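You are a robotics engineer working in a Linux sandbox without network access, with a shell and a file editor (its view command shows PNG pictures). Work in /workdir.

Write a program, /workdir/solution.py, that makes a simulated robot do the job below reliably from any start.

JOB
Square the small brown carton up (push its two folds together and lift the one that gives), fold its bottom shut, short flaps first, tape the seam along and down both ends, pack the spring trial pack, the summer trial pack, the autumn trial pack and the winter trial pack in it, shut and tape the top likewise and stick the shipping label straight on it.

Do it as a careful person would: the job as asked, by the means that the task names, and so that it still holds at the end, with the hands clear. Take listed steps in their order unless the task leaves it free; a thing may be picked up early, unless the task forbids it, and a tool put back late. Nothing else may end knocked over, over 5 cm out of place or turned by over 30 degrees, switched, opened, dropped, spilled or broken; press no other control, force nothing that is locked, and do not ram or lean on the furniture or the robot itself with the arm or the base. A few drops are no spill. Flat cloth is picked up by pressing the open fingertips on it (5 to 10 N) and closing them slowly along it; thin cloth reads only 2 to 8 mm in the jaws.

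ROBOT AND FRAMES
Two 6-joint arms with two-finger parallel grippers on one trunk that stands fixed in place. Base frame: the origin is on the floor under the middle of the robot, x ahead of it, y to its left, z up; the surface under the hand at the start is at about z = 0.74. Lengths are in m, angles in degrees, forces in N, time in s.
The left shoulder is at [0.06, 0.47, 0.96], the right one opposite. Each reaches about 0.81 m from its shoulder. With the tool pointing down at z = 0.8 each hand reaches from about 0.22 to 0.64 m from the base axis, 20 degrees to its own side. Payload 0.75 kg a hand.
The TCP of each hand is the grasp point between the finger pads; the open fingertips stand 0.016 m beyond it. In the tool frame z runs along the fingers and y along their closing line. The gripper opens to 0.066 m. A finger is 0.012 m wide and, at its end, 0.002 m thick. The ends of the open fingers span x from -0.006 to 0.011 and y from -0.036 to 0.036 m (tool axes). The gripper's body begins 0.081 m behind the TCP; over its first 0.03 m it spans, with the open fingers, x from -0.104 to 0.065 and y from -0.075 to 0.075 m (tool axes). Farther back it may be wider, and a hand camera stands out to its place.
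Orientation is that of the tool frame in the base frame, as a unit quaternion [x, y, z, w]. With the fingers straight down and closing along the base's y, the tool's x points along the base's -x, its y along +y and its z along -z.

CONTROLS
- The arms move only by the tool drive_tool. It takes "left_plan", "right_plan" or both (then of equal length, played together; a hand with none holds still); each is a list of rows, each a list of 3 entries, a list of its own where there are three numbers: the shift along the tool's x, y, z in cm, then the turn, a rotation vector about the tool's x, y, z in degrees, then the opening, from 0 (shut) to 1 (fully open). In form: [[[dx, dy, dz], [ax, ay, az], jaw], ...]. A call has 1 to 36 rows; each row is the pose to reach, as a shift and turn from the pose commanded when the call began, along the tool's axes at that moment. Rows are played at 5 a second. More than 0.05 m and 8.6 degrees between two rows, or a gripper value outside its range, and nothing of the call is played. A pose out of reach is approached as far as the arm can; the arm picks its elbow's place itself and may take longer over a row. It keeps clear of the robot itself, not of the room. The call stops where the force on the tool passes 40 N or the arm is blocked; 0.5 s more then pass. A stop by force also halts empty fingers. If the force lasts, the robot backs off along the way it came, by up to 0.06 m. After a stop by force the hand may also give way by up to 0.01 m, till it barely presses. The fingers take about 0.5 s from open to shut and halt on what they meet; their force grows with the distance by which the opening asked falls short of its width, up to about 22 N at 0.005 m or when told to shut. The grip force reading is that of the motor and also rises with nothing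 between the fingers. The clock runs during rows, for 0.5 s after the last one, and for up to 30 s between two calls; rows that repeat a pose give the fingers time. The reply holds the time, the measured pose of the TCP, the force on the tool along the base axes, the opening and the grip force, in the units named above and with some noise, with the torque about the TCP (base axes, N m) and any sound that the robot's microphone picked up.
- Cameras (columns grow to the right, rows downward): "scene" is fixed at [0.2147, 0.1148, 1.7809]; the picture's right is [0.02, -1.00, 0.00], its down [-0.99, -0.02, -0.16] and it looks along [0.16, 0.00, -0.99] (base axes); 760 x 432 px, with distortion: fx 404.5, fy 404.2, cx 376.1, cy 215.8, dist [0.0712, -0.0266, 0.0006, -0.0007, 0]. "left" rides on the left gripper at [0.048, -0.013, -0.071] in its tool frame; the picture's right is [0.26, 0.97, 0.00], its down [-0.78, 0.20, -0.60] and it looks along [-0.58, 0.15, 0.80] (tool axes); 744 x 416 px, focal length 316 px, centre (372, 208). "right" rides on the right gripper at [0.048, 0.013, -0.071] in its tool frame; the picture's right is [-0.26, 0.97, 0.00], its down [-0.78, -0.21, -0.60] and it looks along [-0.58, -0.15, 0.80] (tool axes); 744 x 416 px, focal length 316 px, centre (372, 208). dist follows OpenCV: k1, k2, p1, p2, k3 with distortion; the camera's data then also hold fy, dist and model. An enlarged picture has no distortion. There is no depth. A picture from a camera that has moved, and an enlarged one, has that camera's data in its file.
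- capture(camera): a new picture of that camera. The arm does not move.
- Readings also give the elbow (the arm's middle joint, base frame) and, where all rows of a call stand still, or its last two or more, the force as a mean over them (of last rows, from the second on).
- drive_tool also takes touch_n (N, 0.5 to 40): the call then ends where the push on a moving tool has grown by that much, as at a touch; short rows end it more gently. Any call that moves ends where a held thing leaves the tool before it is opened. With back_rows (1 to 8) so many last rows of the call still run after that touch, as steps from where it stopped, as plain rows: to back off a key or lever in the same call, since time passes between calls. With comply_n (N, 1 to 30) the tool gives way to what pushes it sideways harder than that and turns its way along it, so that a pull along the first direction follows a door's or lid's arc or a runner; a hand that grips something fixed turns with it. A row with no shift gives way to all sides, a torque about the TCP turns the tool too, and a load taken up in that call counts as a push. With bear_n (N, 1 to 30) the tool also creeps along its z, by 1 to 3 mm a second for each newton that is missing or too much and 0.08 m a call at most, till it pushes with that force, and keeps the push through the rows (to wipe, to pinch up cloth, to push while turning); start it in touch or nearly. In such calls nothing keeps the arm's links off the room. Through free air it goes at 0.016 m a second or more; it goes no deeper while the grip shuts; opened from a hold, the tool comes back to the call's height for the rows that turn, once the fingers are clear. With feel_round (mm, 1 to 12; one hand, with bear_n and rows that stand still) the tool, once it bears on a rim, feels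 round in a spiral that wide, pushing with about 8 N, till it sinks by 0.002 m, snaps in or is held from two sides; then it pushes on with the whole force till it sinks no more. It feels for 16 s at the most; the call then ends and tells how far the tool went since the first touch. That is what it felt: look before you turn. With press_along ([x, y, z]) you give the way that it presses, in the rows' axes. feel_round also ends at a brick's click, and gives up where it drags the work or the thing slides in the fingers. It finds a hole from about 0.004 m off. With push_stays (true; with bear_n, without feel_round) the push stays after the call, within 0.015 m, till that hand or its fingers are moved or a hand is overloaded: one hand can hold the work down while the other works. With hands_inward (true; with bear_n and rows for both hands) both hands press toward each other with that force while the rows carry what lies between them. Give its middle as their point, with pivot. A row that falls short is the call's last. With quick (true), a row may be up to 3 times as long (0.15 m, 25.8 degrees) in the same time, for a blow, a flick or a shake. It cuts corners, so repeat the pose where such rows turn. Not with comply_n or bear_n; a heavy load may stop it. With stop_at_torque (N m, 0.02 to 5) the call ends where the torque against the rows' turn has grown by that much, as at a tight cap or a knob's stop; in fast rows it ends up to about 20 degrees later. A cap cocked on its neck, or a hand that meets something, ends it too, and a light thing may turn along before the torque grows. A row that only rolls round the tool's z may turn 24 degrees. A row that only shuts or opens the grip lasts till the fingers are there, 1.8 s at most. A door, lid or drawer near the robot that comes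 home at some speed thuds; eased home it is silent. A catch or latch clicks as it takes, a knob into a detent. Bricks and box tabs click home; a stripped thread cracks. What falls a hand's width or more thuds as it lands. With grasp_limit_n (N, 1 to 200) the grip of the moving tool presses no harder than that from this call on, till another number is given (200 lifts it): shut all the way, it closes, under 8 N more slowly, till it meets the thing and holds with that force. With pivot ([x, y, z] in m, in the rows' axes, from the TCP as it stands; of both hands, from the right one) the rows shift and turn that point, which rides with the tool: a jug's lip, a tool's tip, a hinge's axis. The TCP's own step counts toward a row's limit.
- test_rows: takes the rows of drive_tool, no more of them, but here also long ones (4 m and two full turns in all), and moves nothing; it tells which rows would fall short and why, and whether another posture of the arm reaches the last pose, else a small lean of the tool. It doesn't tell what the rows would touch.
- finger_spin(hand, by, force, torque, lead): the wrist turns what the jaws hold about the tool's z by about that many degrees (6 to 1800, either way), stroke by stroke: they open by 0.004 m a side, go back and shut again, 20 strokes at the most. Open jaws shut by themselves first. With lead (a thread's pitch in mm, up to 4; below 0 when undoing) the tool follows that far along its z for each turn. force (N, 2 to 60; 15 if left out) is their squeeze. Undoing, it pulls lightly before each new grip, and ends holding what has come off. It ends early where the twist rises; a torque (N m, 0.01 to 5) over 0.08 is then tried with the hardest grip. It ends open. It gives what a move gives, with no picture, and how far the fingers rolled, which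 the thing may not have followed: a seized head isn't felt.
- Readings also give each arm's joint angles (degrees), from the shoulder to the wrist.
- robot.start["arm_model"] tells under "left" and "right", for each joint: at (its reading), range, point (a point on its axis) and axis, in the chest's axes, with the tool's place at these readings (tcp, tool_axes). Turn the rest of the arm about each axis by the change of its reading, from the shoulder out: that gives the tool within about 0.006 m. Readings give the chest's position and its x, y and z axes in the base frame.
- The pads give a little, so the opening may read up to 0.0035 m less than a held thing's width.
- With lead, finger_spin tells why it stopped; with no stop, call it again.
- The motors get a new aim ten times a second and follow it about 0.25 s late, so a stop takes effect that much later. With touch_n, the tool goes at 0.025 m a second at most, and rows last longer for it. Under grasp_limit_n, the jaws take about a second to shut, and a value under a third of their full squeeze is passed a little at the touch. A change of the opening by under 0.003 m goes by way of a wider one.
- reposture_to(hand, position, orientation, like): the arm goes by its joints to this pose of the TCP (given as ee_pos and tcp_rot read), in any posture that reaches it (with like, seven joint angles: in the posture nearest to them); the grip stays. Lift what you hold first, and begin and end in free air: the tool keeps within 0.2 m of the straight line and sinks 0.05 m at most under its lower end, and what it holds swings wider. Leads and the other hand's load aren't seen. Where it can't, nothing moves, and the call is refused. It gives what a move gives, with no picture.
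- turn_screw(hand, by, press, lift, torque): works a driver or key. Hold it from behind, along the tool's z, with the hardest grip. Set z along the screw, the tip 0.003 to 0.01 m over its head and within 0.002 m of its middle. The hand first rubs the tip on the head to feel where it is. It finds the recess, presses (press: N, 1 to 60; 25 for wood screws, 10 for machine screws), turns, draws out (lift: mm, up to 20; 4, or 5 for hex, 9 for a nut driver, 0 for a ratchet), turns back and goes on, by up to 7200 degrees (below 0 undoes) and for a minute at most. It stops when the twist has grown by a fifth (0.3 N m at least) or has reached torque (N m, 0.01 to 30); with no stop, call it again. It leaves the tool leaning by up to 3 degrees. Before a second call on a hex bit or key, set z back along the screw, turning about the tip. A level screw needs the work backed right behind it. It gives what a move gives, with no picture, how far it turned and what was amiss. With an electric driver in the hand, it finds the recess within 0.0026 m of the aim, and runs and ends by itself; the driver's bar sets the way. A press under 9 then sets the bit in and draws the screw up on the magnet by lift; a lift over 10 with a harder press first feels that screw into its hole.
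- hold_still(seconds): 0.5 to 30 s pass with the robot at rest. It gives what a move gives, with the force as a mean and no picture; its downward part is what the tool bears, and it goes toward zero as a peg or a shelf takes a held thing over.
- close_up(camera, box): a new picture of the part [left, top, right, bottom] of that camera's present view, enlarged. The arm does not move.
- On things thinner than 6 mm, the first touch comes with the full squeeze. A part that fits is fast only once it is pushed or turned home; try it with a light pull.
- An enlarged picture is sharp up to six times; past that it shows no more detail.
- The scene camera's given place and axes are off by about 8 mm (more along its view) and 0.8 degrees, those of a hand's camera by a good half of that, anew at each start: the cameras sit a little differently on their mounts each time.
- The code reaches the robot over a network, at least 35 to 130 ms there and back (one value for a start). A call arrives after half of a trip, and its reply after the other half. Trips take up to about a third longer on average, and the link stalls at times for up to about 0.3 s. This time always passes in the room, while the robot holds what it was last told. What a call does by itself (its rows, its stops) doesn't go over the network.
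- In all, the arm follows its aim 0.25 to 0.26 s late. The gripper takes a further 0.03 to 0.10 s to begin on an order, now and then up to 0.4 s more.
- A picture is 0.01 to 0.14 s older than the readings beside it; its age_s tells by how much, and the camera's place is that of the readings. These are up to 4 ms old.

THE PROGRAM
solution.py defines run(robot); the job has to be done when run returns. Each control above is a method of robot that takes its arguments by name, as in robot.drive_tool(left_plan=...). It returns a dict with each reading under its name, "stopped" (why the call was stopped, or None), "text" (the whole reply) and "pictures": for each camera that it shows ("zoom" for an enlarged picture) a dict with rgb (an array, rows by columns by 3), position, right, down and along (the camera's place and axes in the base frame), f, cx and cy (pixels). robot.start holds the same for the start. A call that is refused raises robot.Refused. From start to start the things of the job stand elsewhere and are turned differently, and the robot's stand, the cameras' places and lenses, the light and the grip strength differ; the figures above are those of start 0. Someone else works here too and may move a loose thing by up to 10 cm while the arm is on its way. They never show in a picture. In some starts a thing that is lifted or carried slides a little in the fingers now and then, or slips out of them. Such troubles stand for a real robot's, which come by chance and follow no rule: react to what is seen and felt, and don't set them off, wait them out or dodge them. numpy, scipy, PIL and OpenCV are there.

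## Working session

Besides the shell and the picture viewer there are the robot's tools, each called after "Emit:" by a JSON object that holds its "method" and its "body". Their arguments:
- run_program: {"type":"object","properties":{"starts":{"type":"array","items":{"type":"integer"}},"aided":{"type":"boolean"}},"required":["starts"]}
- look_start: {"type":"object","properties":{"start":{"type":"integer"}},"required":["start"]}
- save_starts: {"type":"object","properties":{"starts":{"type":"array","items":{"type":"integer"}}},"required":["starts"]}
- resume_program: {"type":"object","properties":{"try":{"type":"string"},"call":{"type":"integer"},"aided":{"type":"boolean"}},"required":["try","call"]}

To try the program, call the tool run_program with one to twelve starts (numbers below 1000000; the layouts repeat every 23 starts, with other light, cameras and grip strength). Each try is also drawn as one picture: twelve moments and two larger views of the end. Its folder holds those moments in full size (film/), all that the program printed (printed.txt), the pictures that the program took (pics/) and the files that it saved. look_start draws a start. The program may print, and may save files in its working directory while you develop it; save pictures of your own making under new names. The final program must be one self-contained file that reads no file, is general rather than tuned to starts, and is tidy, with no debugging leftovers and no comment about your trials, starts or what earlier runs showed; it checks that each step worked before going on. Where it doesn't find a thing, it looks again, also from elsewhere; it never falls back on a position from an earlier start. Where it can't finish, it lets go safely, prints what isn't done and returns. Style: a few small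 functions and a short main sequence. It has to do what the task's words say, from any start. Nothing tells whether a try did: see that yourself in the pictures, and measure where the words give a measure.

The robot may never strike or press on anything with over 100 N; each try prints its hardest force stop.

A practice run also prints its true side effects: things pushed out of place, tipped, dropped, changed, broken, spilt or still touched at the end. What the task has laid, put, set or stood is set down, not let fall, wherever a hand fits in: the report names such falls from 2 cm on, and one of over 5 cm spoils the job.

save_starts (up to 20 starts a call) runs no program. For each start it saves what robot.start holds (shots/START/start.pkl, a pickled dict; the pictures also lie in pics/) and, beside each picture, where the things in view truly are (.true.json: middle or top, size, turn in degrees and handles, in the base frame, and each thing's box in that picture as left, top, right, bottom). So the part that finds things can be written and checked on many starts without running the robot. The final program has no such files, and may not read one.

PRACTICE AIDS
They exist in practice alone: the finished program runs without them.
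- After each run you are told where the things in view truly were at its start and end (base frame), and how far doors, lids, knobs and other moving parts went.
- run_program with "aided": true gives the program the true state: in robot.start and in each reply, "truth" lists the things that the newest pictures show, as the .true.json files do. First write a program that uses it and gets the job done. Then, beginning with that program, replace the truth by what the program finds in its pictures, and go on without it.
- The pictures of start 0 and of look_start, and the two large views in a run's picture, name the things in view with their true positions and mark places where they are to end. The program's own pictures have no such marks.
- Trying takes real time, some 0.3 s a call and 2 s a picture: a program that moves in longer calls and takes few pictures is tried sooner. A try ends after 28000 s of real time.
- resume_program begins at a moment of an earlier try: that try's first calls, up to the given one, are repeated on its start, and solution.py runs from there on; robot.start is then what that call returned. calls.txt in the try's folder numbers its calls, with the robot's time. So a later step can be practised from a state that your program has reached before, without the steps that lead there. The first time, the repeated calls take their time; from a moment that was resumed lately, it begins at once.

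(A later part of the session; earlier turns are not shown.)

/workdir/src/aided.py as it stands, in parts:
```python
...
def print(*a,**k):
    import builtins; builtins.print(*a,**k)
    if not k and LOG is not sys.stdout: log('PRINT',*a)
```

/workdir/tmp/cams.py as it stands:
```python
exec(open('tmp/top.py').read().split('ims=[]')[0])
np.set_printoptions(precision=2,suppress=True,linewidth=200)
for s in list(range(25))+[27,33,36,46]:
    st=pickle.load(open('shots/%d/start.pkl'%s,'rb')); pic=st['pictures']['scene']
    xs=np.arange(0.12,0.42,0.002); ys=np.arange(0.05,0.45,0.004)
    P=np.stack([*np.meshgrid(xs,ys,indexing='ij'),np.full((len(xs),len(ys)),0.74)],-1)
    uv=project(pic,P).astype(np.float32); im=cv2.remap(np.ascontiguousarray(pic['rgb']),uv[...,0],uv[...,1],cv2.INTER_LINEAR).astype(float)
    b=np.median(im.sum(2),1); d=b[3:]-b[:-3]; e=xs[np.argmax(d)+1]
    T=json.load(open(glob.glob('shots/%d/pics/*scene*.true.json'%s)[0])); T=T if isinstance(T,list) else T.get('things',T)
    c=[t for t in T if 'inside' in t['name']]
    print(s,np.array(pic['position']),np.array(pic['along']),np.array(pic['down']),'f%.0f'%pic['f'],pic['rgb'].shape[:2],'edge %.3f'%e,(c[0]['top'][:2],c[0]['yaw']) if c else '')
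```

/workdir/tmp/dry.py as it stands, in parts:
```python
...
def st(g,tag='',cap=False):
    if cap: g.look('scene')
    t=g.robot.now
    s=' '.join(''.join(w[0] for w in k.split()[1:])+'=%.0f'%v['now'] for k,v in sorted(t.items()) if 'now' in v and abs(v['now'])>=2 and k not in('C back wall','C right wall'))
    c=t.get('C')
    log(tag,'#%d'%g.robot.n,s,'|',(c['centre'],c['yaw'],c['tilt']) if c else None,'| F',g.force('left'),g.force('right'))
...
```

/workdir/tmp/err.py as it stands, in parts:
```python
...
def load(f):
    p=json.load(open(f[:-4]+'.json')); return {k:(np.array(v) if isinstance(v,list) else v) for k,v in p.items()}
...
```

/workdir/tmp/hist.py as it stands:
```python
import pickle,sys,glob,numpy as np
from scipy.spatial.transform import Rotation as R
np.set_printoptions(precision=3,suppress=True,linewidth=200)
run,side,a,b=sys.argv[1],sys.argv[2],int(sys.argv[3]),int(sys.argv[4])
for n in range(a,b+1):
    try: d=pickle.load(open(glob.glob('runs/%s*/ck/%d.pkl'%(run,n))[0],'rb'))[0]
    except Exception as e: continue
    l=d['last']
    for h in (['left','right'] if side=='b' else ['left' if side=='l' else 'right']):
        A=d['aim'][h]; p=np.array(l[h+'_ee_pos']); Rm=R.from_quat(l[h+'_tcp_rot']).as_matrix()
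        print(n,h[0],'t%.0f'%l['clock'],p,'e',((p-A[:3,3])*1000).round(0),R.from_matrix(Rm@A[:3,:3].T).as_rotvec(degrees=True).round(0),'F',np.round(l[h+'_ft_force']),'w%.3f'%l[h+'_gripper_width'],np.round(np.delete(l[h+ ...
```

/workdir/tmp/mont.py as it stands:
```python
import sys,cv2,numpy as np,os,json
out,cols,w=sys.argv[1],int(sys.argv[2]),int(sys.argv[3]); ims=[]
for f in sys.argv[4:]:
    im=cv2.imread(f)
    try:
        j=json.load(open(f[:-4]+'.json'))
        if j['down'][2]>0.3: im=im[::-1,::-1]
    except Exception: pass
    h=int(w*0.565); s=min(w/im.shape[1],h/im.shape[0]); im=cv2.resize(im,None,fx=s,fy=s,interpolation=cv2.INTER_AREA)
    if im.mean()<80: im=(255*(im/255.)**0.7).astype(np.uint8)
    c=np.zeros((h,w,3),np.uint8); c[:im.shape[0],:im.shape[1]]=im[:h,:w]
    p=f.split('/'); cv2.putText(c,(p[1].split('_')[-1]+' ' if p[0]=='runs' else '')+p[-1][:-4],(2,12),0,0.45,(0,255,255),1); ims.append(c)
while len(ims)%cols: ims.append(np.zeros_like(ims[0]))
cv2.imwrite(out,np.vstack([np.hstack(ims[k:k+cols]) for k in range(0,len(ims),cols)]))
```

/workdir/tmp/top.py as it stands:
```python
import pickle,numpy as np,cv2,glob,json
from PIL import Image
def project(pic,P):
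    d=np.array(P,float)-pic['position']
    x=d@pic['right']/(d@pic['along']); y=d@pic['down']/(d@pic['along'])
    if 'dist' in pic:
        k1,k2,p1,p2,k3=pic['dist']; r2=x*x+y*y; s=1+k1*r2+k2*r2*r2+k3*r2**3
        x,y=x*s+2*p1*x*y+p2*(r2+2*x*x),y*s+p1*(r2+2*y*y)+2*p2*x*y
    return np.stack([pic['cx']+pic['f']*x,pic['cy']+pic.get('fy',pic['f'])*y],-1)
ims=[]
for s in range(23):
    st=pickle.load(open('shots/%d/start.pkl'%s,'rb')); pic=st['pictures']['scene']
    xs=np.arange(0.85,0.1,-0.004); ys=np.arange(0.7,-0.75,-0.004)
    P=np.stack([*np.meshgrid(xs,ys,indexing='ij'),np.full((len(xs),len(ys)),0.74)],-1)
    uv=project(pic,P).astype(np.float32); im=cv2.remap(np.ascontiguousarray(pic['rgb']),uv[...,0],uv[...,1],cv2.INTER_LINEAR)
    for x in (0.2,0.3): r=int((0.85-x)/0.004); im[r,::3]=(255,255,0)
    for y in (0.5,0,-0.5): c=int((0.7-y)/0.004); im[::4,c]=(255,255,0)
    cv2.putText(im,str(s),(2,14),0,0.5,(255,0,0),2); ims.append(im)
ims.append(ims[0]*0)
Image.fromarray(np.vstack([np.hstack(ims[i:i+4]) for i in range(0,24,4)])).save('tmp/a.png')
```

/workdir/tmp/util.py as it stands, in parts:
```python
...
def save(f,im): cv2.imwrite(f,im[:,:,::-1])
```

```bash
cd /workdir && grep -n "CK s4" runs/071_start10/log.txt; python3 tmp/hist.py 071_start10 b 38 50 | cut -c1-120 | awk 'NR==1||$0!=p{print} {p=$0}' | uniq -f3; python3 tmp/mont.py tmp/a.png 3 440 $(ls runs/071_start10/film/*.png | sed -n '3,8p')
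```

```text
10:CK s4 call 32 t 53.1
38 l t57 [ 0.315 -0.048  0.865] e [-2.  4. -1.] [ 1. -0.  0.] F [-2.  4.  0.] w0.000 [ 66  36  78 -11  44  23] 
38 r t57 [ 0.376 -0.251  0.876] e [-0.  3.  9.] [ 1. -0. -0.] F [ 1. -0.  2.] w0.000 [ 30   4 128  22  25 -38] 
39 l t59 [ 0.32  -0.053  0.789] e [ 3. -0.  5.] [ 1. -1.  0.] F [-0. -1.  2.] w0.000 [ 66  44  79 -14  34  26] 
39 r t59 [ 0.375 -0.247  0.791] e [-1.  7.  7.] [ 1. -0.  0.] F [ 1. -0.  1.] w0.000 [ 31  18 131  56  11 -74] 
40 l t61 [ 0.321 -0.054  0.769] e [ 4. -1.  0.] [ 0. -1.  0.] F [-0.  0.  3.] w0.000 [ 66  46  79 -15  31  27] stopped i
40 r t61 [ 0.374 -0.248  0.79 ] e [-2.  6.  6.] [ 1. -0. -0.] F [-0.  0. -0.] w0.000 [ 31  18 132  56  11 -73] stopped i
41 l t63 [ 0.321 -0.054  0.769] e [ 4. -1.  1.] [ 0. -1. -0.] F [0. 2. 2.] w0.000 [ 66  46  79 -15  31  27] stopped in r
41 r t63 [ 0.376 -0.246  0.774] e [-0.  8. -0.] [ 2. -0. -0.] F [ 0. -1.  3.] w0.000 [ 31  21 131  73   9 -90] stopped i
42 l t66 [ 0.428 -0.037  0.773] e [ 4. -3.  7.] [-0. -1.  0.] F [-4.  5.  1.] w0.000 [55 53 65 -5 36  8] 
42 r t66 [ 0.366 -0.23   0.774] e [-1.  6.  2.] [ 1. -0. -0.] F [-3. -2.  1.] w0.000 [ 34  21 131  70   8 -84] 
43 l t68 [ 0.426 -0.034  0.852] e [  1.   1. -14.] [ 1. -0.  0.] F [ 0. -2. -3.] w0.000 [55 46 63 -4 48  7] 
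43 r t68 [ 0.36  -0.233  0.859] e [-6.  2. -8.] [ 1.  1. -0.] F [-0. -0. -3.] w0.000 [ 34   6 130  20  22 -33] 
44 l t72 [0.296 0.397 1.063] e [-2. -3. -3.] [-1. -1. -1.] F [ 3. -1.  0.] w0.066 [ 19 -28 117  -2  80  19] 
44 r t72 [ 0.291 -0.398  1.055] e [ -6.   2. -10.] [2. 0. 0.] F [-0.  0. -2.] w0.066 [ 18 -29 118  -1  80  18] 
45 l t72 [0.296 0.397 1.063] e [-2. -3. -3.] [-1. -1. -1.] F [ 3. -1.  0.] w0.066 [ 19 -28 117  -2  80  19] 
45 r t72 [ 0.291 -0.398  1.055] e [ -6.   2. -10.] [2. 0. 0.] F [-0.  0. -2.] w0.066 [ 18 -29 118  -1  80  18] 
46 l t72 [0.296 0.397 1.063] e [-2. -3. -3.] [-1. -1. -1.] F [ 3. -1.  0.] w0.066 [ 19 -28 117  -2  80  19] 
46 r t72 [ 0.291 -0.398  1.055] e [ -6.   2. -10.] [2. 0. 0.] F [-0.  0. -2.] w0.066 [ 18 -29 118  -1  80  18] 
47 l t76 [ 0.322 -0.045  0.872] e [-0. -2.  5.] [ 0. -1.  0.] F [-1.  4.  0.] w0.000 [ 66  35  79 -11  42  22] 
47 r t76 [ 0.374 -0.243  0.872] e [-0.  4.  6.] [ 2. -1. -1.] F [1. 0. 2.] w0.000 [ 32   4 129  22  23 -36] 
48 l t76 [ 0.322 -0.045  0.872] e [-0. -2.  5.] [ 0. -1.  0.] F [-1.  4.  0.] w0.000 [ 66  35  79 -11  42  22] 
48 r t76 [ 0.374 -0.243  0.872] e [-0.  4.  6.] [ 2. -1. -1.] F [1. 0. 2.] w0.000 [ 32   4 129  22  23 -36] 
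49 l t77 [ 0.327 -0.049  0.796] e [ 5. -5. 12.] [-1. -1. -0.] F [0. 0. 3.] w0.000 [ 65  43  80 -13  32  25] 
49 r t77 [ 0.376 -0.237  0.791] e [ 2. 10.  7.] [ 2. -1.  1.] F [ 1. -1.  1.] w0.000 [ 32  18 130  58  10 -74] 
50 l t80 [ 0.328 -0.05   0.769] e [ 6. -6. -0.] [-1. -2.  0.] F [-0.  0.  3.] w0.000 [ 65  46  81 -15  28  27] stopped i
50 r t80 [ 0.376 -0.238  0.79 ] e [2. 9. 5.] [ 2. -1.  0.] F [-1. -0. -0.] w0.000 [ 32  18 131  58  10 -74] stopped in r
```

View /workdir/tmp/a.png

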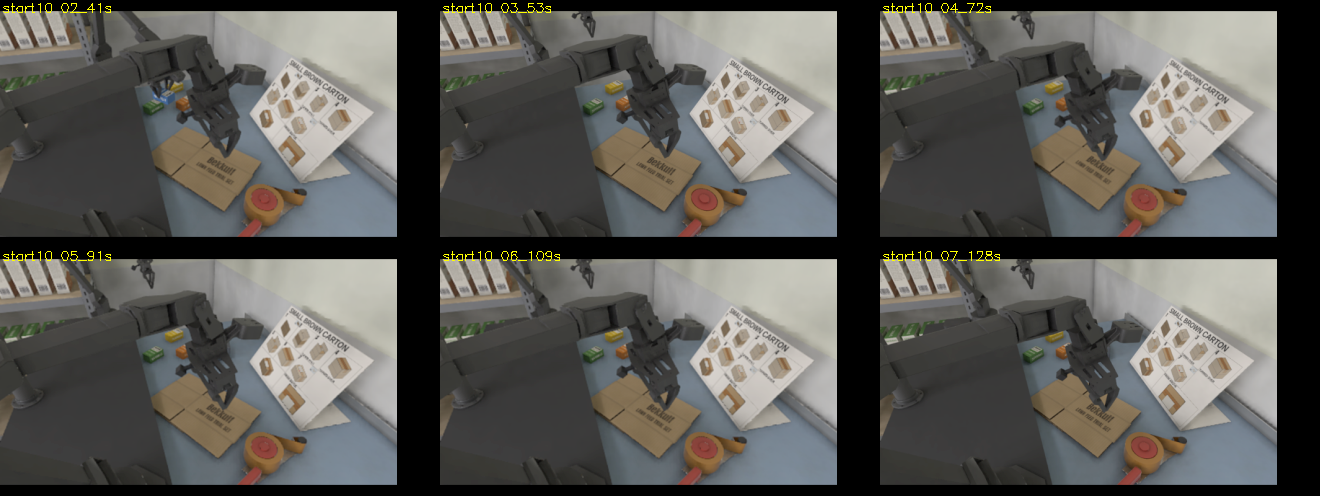

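```bash
cd /workdir && python3 tmp/hist.py 071_start2 l 40 50 | cut -c1-130 | uniq -f3;  python3 tmp/hist.py 071_start6 l 22 30 | cut -c1-130 | uniq -f3; ls runs/071_start{2,6,22}/data/*handpack* | tr '\n' ' '; python3 - <<'EOF'
import pickle,cv2,glob,numpy as np
from PIL import Image
ims=[]
for s,ks in ((2,(2,3)),(6,(1,2)),(22,(1,2))):
    fs=sorted(glob.glob('/workdir/runs/071_start%d/data/*handpack*'%s))
    for k in ks:
        d=pickle.load(open(fs[k],'rb')); im=cv2.resize(cv2.imdecode(d['pic']['rgb'],1),(450,252)); cv2.putText(im,fs[k][17:],(3,14),0,0.45,(255,255,0),1); ims.append(im)
Image.fromarray(np.vstack([np.hstack(ims[0::2]),np.hstack(ims[1::2])])).save('/workdir/tmp/a.png')
EOF
```

```text
40 l t62 [0.621 0.175 0.832] e [  2.   1. -11.] [-1.  1.  1.] F [ 9. -2. -1.] w0.066 [19 54 54 34 56 85] 
41 l t66 [0.621 0.177 1.038] e [1. 4. 8.] [-1. -1.  0.] F [-2.  1.  0.] w0.066 [ 19  54  14  28  89 105] 
42 l t74 [0.576 0.108 0.882] e [ -2.   2. -20.] [ 1.  2. -0.] F [ 2. -1. -2.] w0.066 [ 28  51  48  24  65 -56] 
43 l t75 [0.622 0.086 0.902] e [-2.  2.  0.] [ 1.  0. -0.] F [-7.  4.  0.] w0.066 [ 27  55  40  30  57 -67] 
44 l t76 [0.625 0.084 0.837] e [1. 0. 5.] [ 1. -0.  0.] F [ 1. -0.  2.] w0.066 [ 27  60  44  34  49 -73] 
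46 l t77 [0.633 0.078 0.809] e [-1.  0. -0.] [ 1.  0. -0.] F [-7.  4.  1.] w0.066 [ 27  66  37  34  50 -73] 
47 l t78 [0.635 0.077 0.813] e [-1. -1.  1.] [ 0.  0. -0.] F [-8.  3.  2.] w0.066 [ 27  67  34  34  51 -72] 
48 l t81 [0.64  0.076 0.799] e [ 4. -2. -0.] [-1.  0.  1.] F [-7.  3.  1.] w0.066 [ 27  69  33  35  49 -72] stopped in row 11 (lef
49 l t81 [0.645 0.074 0.803] e [ 5. -2.  4.] [-1. -0.  1.] F [-8.  4.  1.] w0.066 [ 27  70  31  35  50 -71] 
50 l t83 [0.627 0.105 0.821] e [ -1.  -2. -15.] [0. 1. 1.] F [ 8. -4. -3.] w0.066 [ 25  59  50  39  46 -78] 
22 l t38 [0.636 0.083 0.903] e [-2.  3.  1.] [ 1.  0. -0.] F [-6.  4.  1.] w0.066 [ 26  52  50  42  43 -59] 
23 l t39 [0.641 0.08  0.837] e [ 3. -1.  5.] [-0. -0. -0.] F [-1.  0.  2.] w0.066 [ 26  59  50  48  37 -68] 
25 l t40 [0.639 0.08  0.814] e [ 4. -0.  5.] [-0. -1. -0.] F [ 0. -1.  2.] w0.066 [ 26  61  51  51  36 -71] 
26 l t40 [0.64  0.08  0.815] e [ 6. -0.  7.] [-0. -1.  0.] F [ 4. -1.  7.] w0.066 [ 26  61  51  52  35 -72] 
27 l t41 [0.64  0.08  0.815] e [ 7. -0.  9.] [-1. -1.  0.] F [ 2. -1.  8.] w0.066 [ 26  61  52  52  35 -72] 
28 l t42 [0.64  0.08  0.815] e [ 9. -0. 12.] [-1. -1.  0.] F [ 8. -3.  8.] w0.066 [ 26  61  52  52  35 -72] 
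29 l t43 [0.641 0.08  0.815] e [10.  0. 12.] [-1. -1.  1.] F [-0.  0.  3.] w0.066 [ 26  61  52  52  35 -72] stopped in row 5 (left
30 l t44 [0.646 0.079 0.825] e [ 6. -2. 10.] [-1. -1. -0.] F [-4.  2.  1.] w0.066 [ 26  61  50  53  35 -72] 
runs/071_start2/data/0006_handpack.pkl runs/071_start2/data/0024_handpack.pkl runs/071_start2/data/0041_handpack.pkl runs/071_start2/data/0045_handpack.pkl runs/071_start2/data/0057_handpack.pkl runs/071_start22/data/0006_handpack.pkl runs/071_start22/data/0024_handpack.pkl runs/071_start22/data/0036_handpack.pkl runs/071_start6/data/0006_handpack.pkl runs/071_start6/data/0024_handpack.pkl runs/071_start6/data/0038_handpack.pkl 
```

View /workdir/tmp/a.png

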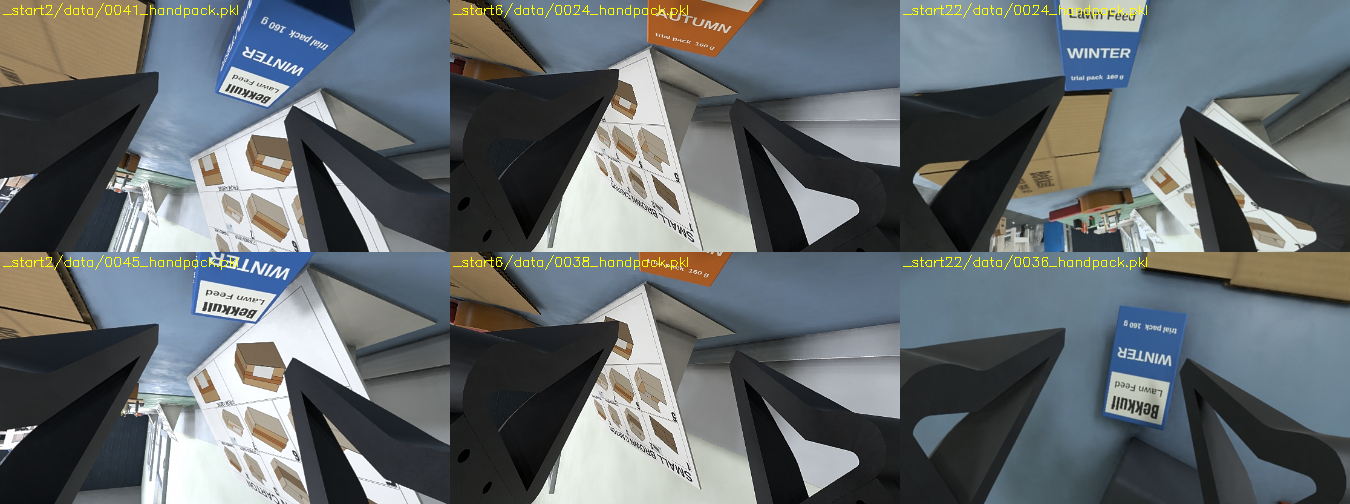

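Emit:
{"method": "save_starts", "body": {"starts": [100,101,102,103,104,105,106,107,108,109,110,111,112,113,114,115,116,117,118,119]}}

```text
shots/100: start.pkl, pics/000_scene.true.json, pics/000_right.true.json, pics/000_left.true.json
shots/101: start.pkl, pics/000_scene.true.json, pics/000_right.true.json, pics/000_left.true.json
shots/102: start.pkl, pics/000_scene.true.json, pics/000_right.true.json, pics/000_left.true.json
shots/103: start.pkl, pics/000_scene.true.json, pics/000_right.true.json, pics/000_left.true.json
shots/104: start.pkl, pics/000_scene.true.json, pics/000_right.true.json, pics/000_left.true.json
shots/105: start.pkl, pics/000_scene.true.json, pics/000_right.true.json, pics/000_left.true.json
shots/106: start.pkl, pics/000_scene.true.json, pics/000_right.true.json, pics/000_left.true.json
shots/107: start.pkl, pics/000_scene.true.json, pics/000_right.true.json, pics/000_left.true.json
shots/108: start.pkl, pics/000_scene.true.json, pics/000_right.true.json, pics/000_left.true.json
shots/109: start.pkl, pics/000_scene.true.json, pics/000_right.true.json, pics/000_left.true.json
shots/110: start.pkl, pics/000_scene.true.json, pics/000_right.true.json, pics/000_left.true.json
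shots/111: start.pkl, pics/000_scene.true.json, pics/000_right.true.json, pics/000_left.true.json
shots/112: start.pkl, pics/000_scene.true.json, pics/000_right.true.json, pics/000_left.true.json
shots/113: start.pkl, pics/000_scene.true.json, pics/000_right.true.json, pics/000_left.true.json
shots/114: start.pkl, pics/000_scene.true.json, pics/000_right.true.json, pics/000_left.true.json
shots/115: start.pkl, pics/000_scene.true.json, pics/000_right.true.json, pics/000_left.true.json
shots/116: start.pkl, pics/000_scene.true.json, pics/000_right.true.json, pics/000_left.true.json
shots/117: start.pkl, pics/000_scene.true.json, pics/000_right.true.json, pics/000_left.true.json
shots/118: start.pkl, pics/000_scene.true.json, pics/000_right.true.json, pics/000_left.true.json
shots/119: start.pkl, pics/000_scene.true.json, pics/000_right.true.json, pics/000_left.true.json
```

Emit:
{"method": "save_starts", "body": {"starts": [120,121,122,123,124,125,126,127,128,129,130,131,132,133,134,135,136,137,138,139]}}

```text
shots/120: start.pkl, pics/000_scene.true.json, pics/000_right.true.json, pics/000_left.true.json
shots/121: start.pkl, pics/000_scene.true.json, pics/000_right.true.json, pics/000_left.true.json
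shots/122: start.pkl, pics/000_scene.true.json, pics/000_right.true.json, pics/000_left.true.json
shots/123: start.pkl, pics/000_scene.true.json, pics/000_right.true.json, pics/000_left.true.json
shots/124: start.pkl, pics/000_scene.true.json, pics/000_right.true.json, pics/000_left.true.json
shots/125: start.pkl, pics/000_scene.true.json, pics/000_right.true.json, pics/000_left.true.json
shots/126: start.pkl, pics/000_scene.true.json, pics/000_right.true.json, pics/000_left.true.json
shots/127: start.pkl, pics/000_scene.true.json, pics/000_right.true.json, pics/000_left.true.json
shots/128: start.pkl, pics/000_scene.true.json, pics/000_right.true.json, pics/000_left.true.json
shots/129: start.pkl, pics/000_scene.true.json, pics/000_right.true.json, pics/000_left.true.json
shots/130: start.pkl, pics/000_scene.true.json, pics/000_right.true.json, pics/000_left.true.json
shots/131: start.pkl, pics/000_scene.true.json, pics/000_right.true.json, pics/000_left.true.json
shots/132: start.pkl, pics/000_scene.true.json, pics/000_right.true.json, pics/000_left.true.json
shots/133: start.pkl, pics/000_scene.true.json, pics/000_right.true.json, pics/000_left.true.json
shots/134: start.pkl, pics/000_scene.true.json, pics/000_right.true.json, pics/000_left.true.json
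shots/135: start.pkl, pics/000_scene.true.json, pics/000_right.true.json, pics/000_left.true.json
shots/136: start.pkl, pics/000_scene.true.json, pics/000_right.true.json, pics/000_left.true.json
shots/137: start.pkl, pics/000_scene.true.json, pics/000_right.true.json, pics/000_left.true.json
shots/138: start.pkl, pics/000_scene.true.json, pics/000_right.true.json, pics/000_left.true.json
shots/139: start.pkl, pics/000_scene.true.json, pics/000_right.true.json, pics/000_left.true.json
```

```bash
cd /workdir && sed -i 's/for s in list(range(25))+\[27,33,36,46\]:/for s in range(100,140):/' tmp/cams.py && python3 - <<'EOF'
s=open('/workdir/tmp/cams.py').read()
s=s[:s.index("    T=json")]+"    print(s,s%23,np.array(pic['position']),'f%.0f'%pic['f'],'e%.2f'%e,np.array(st['right_ee_pos']) if abs(pic['position'][1])>0.45 else '',end=' | ')\n"
exec(s)
EOF
```

```text
100 8 [ 0.21 -0.1   1.8 ] f480 e0.26  | 101 9 [ 0.23 -0.27  1.75] f413 e0.20  | 102 10 [0.1  0.04 2.16] f569 e0.21  | 103 11 [ 0.04 -0.17  2.13] f569 e0.19  | 104 12 [0.33 0.34 1.78] f385 e0.27  | 105 13 [ 0.06 -0.75  1.38] f569 e0.14 [0.29 0.   0.95] | 106 14 [ 0.46 -0.74  1.5 ] f441 e0.32 [ 0.34 -0.08  1.  ] | 107 15 [0.11 0.3  1.79] f347 e0.22  | 108 16 [ 0.05 -0.02  1.73] f448 e0.20  | 109 17 [0.2  0.06 1.8 ] f505 e0.26  | 110 18 [0.04 0.18 2.16] f569 e0.23  | 111 19 [ 0.29 -0.08  1.76] f456 e0.30  | 112 20 [ 0.21 -0.19  1.79] f486 e0.21  | 113 21 [ 0.25 -0.18  1.77] f447 e0.19  | 114 22 [ 0.33 -0.27  1.79] f464 e0.31  | 115 0 [0.01 0.11 1.72] f437 e0.21  | 116 1 [0.19 0.2  2.16] f469 e0.30  | 117 2 [0.03 0.14 1.79] f421 e0.20  | 118 3 [0.2  0.22 1.82] f403 e0.21  | 119 4 [ 0.32 -0.19  1.78] f404 e0.25  | 120 5 [ 0.11 -0.05  1.76] f426 e0.20  | 121 6 [ 0.14 -0.07  1.82] f502 e0.20  | 122 7 [ 0.26 -0.16  1.79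] f494 e0.19  | 123 8 [ 0.22 -0.2   1.81] f380 e0.25  | 124 9 [ 0.01 -0.11  2.1 ] f569 e0.23  | 125 10 [0.18 0.02 1.81] f464 e0.17  | 126 11 [0.07 0.14 1.78] f367 e0.21  | 127 12 [ 0.11 -0.21  2.12] f569 e0.27  | 128 13 [0.22 0.11 1.86] f376 e0.21  | 129 14 [ 0.25 -0.26  1.79] f475 e0.31  | 130 15 [0.13 0.22 1.81] f357 e0.21  | 131 16 [ 0.2  -0.06  1.77] f417 e0.21  | 132 17 [0.2  0.28 1.77] f462 e0.25  | 133 18 [ 0.17 -0.18  1.82] f520 e0.19  | 134 19 [0.21 0.11 1.73] f400 e0.31  | 135 20 [0.22 0.29 1.78] f368 e0.22  | 136 21 [ 0.26 -0.11  1.79] f464 e0.22  | 137 22 [0.33 0.22 1.82] f322 e0.31  | 138 0 [0.11 0.45 2.04] f569 e0.22  | 139 1 [ 0.3  -0.11  1.83] f550 e0.30  | 
```

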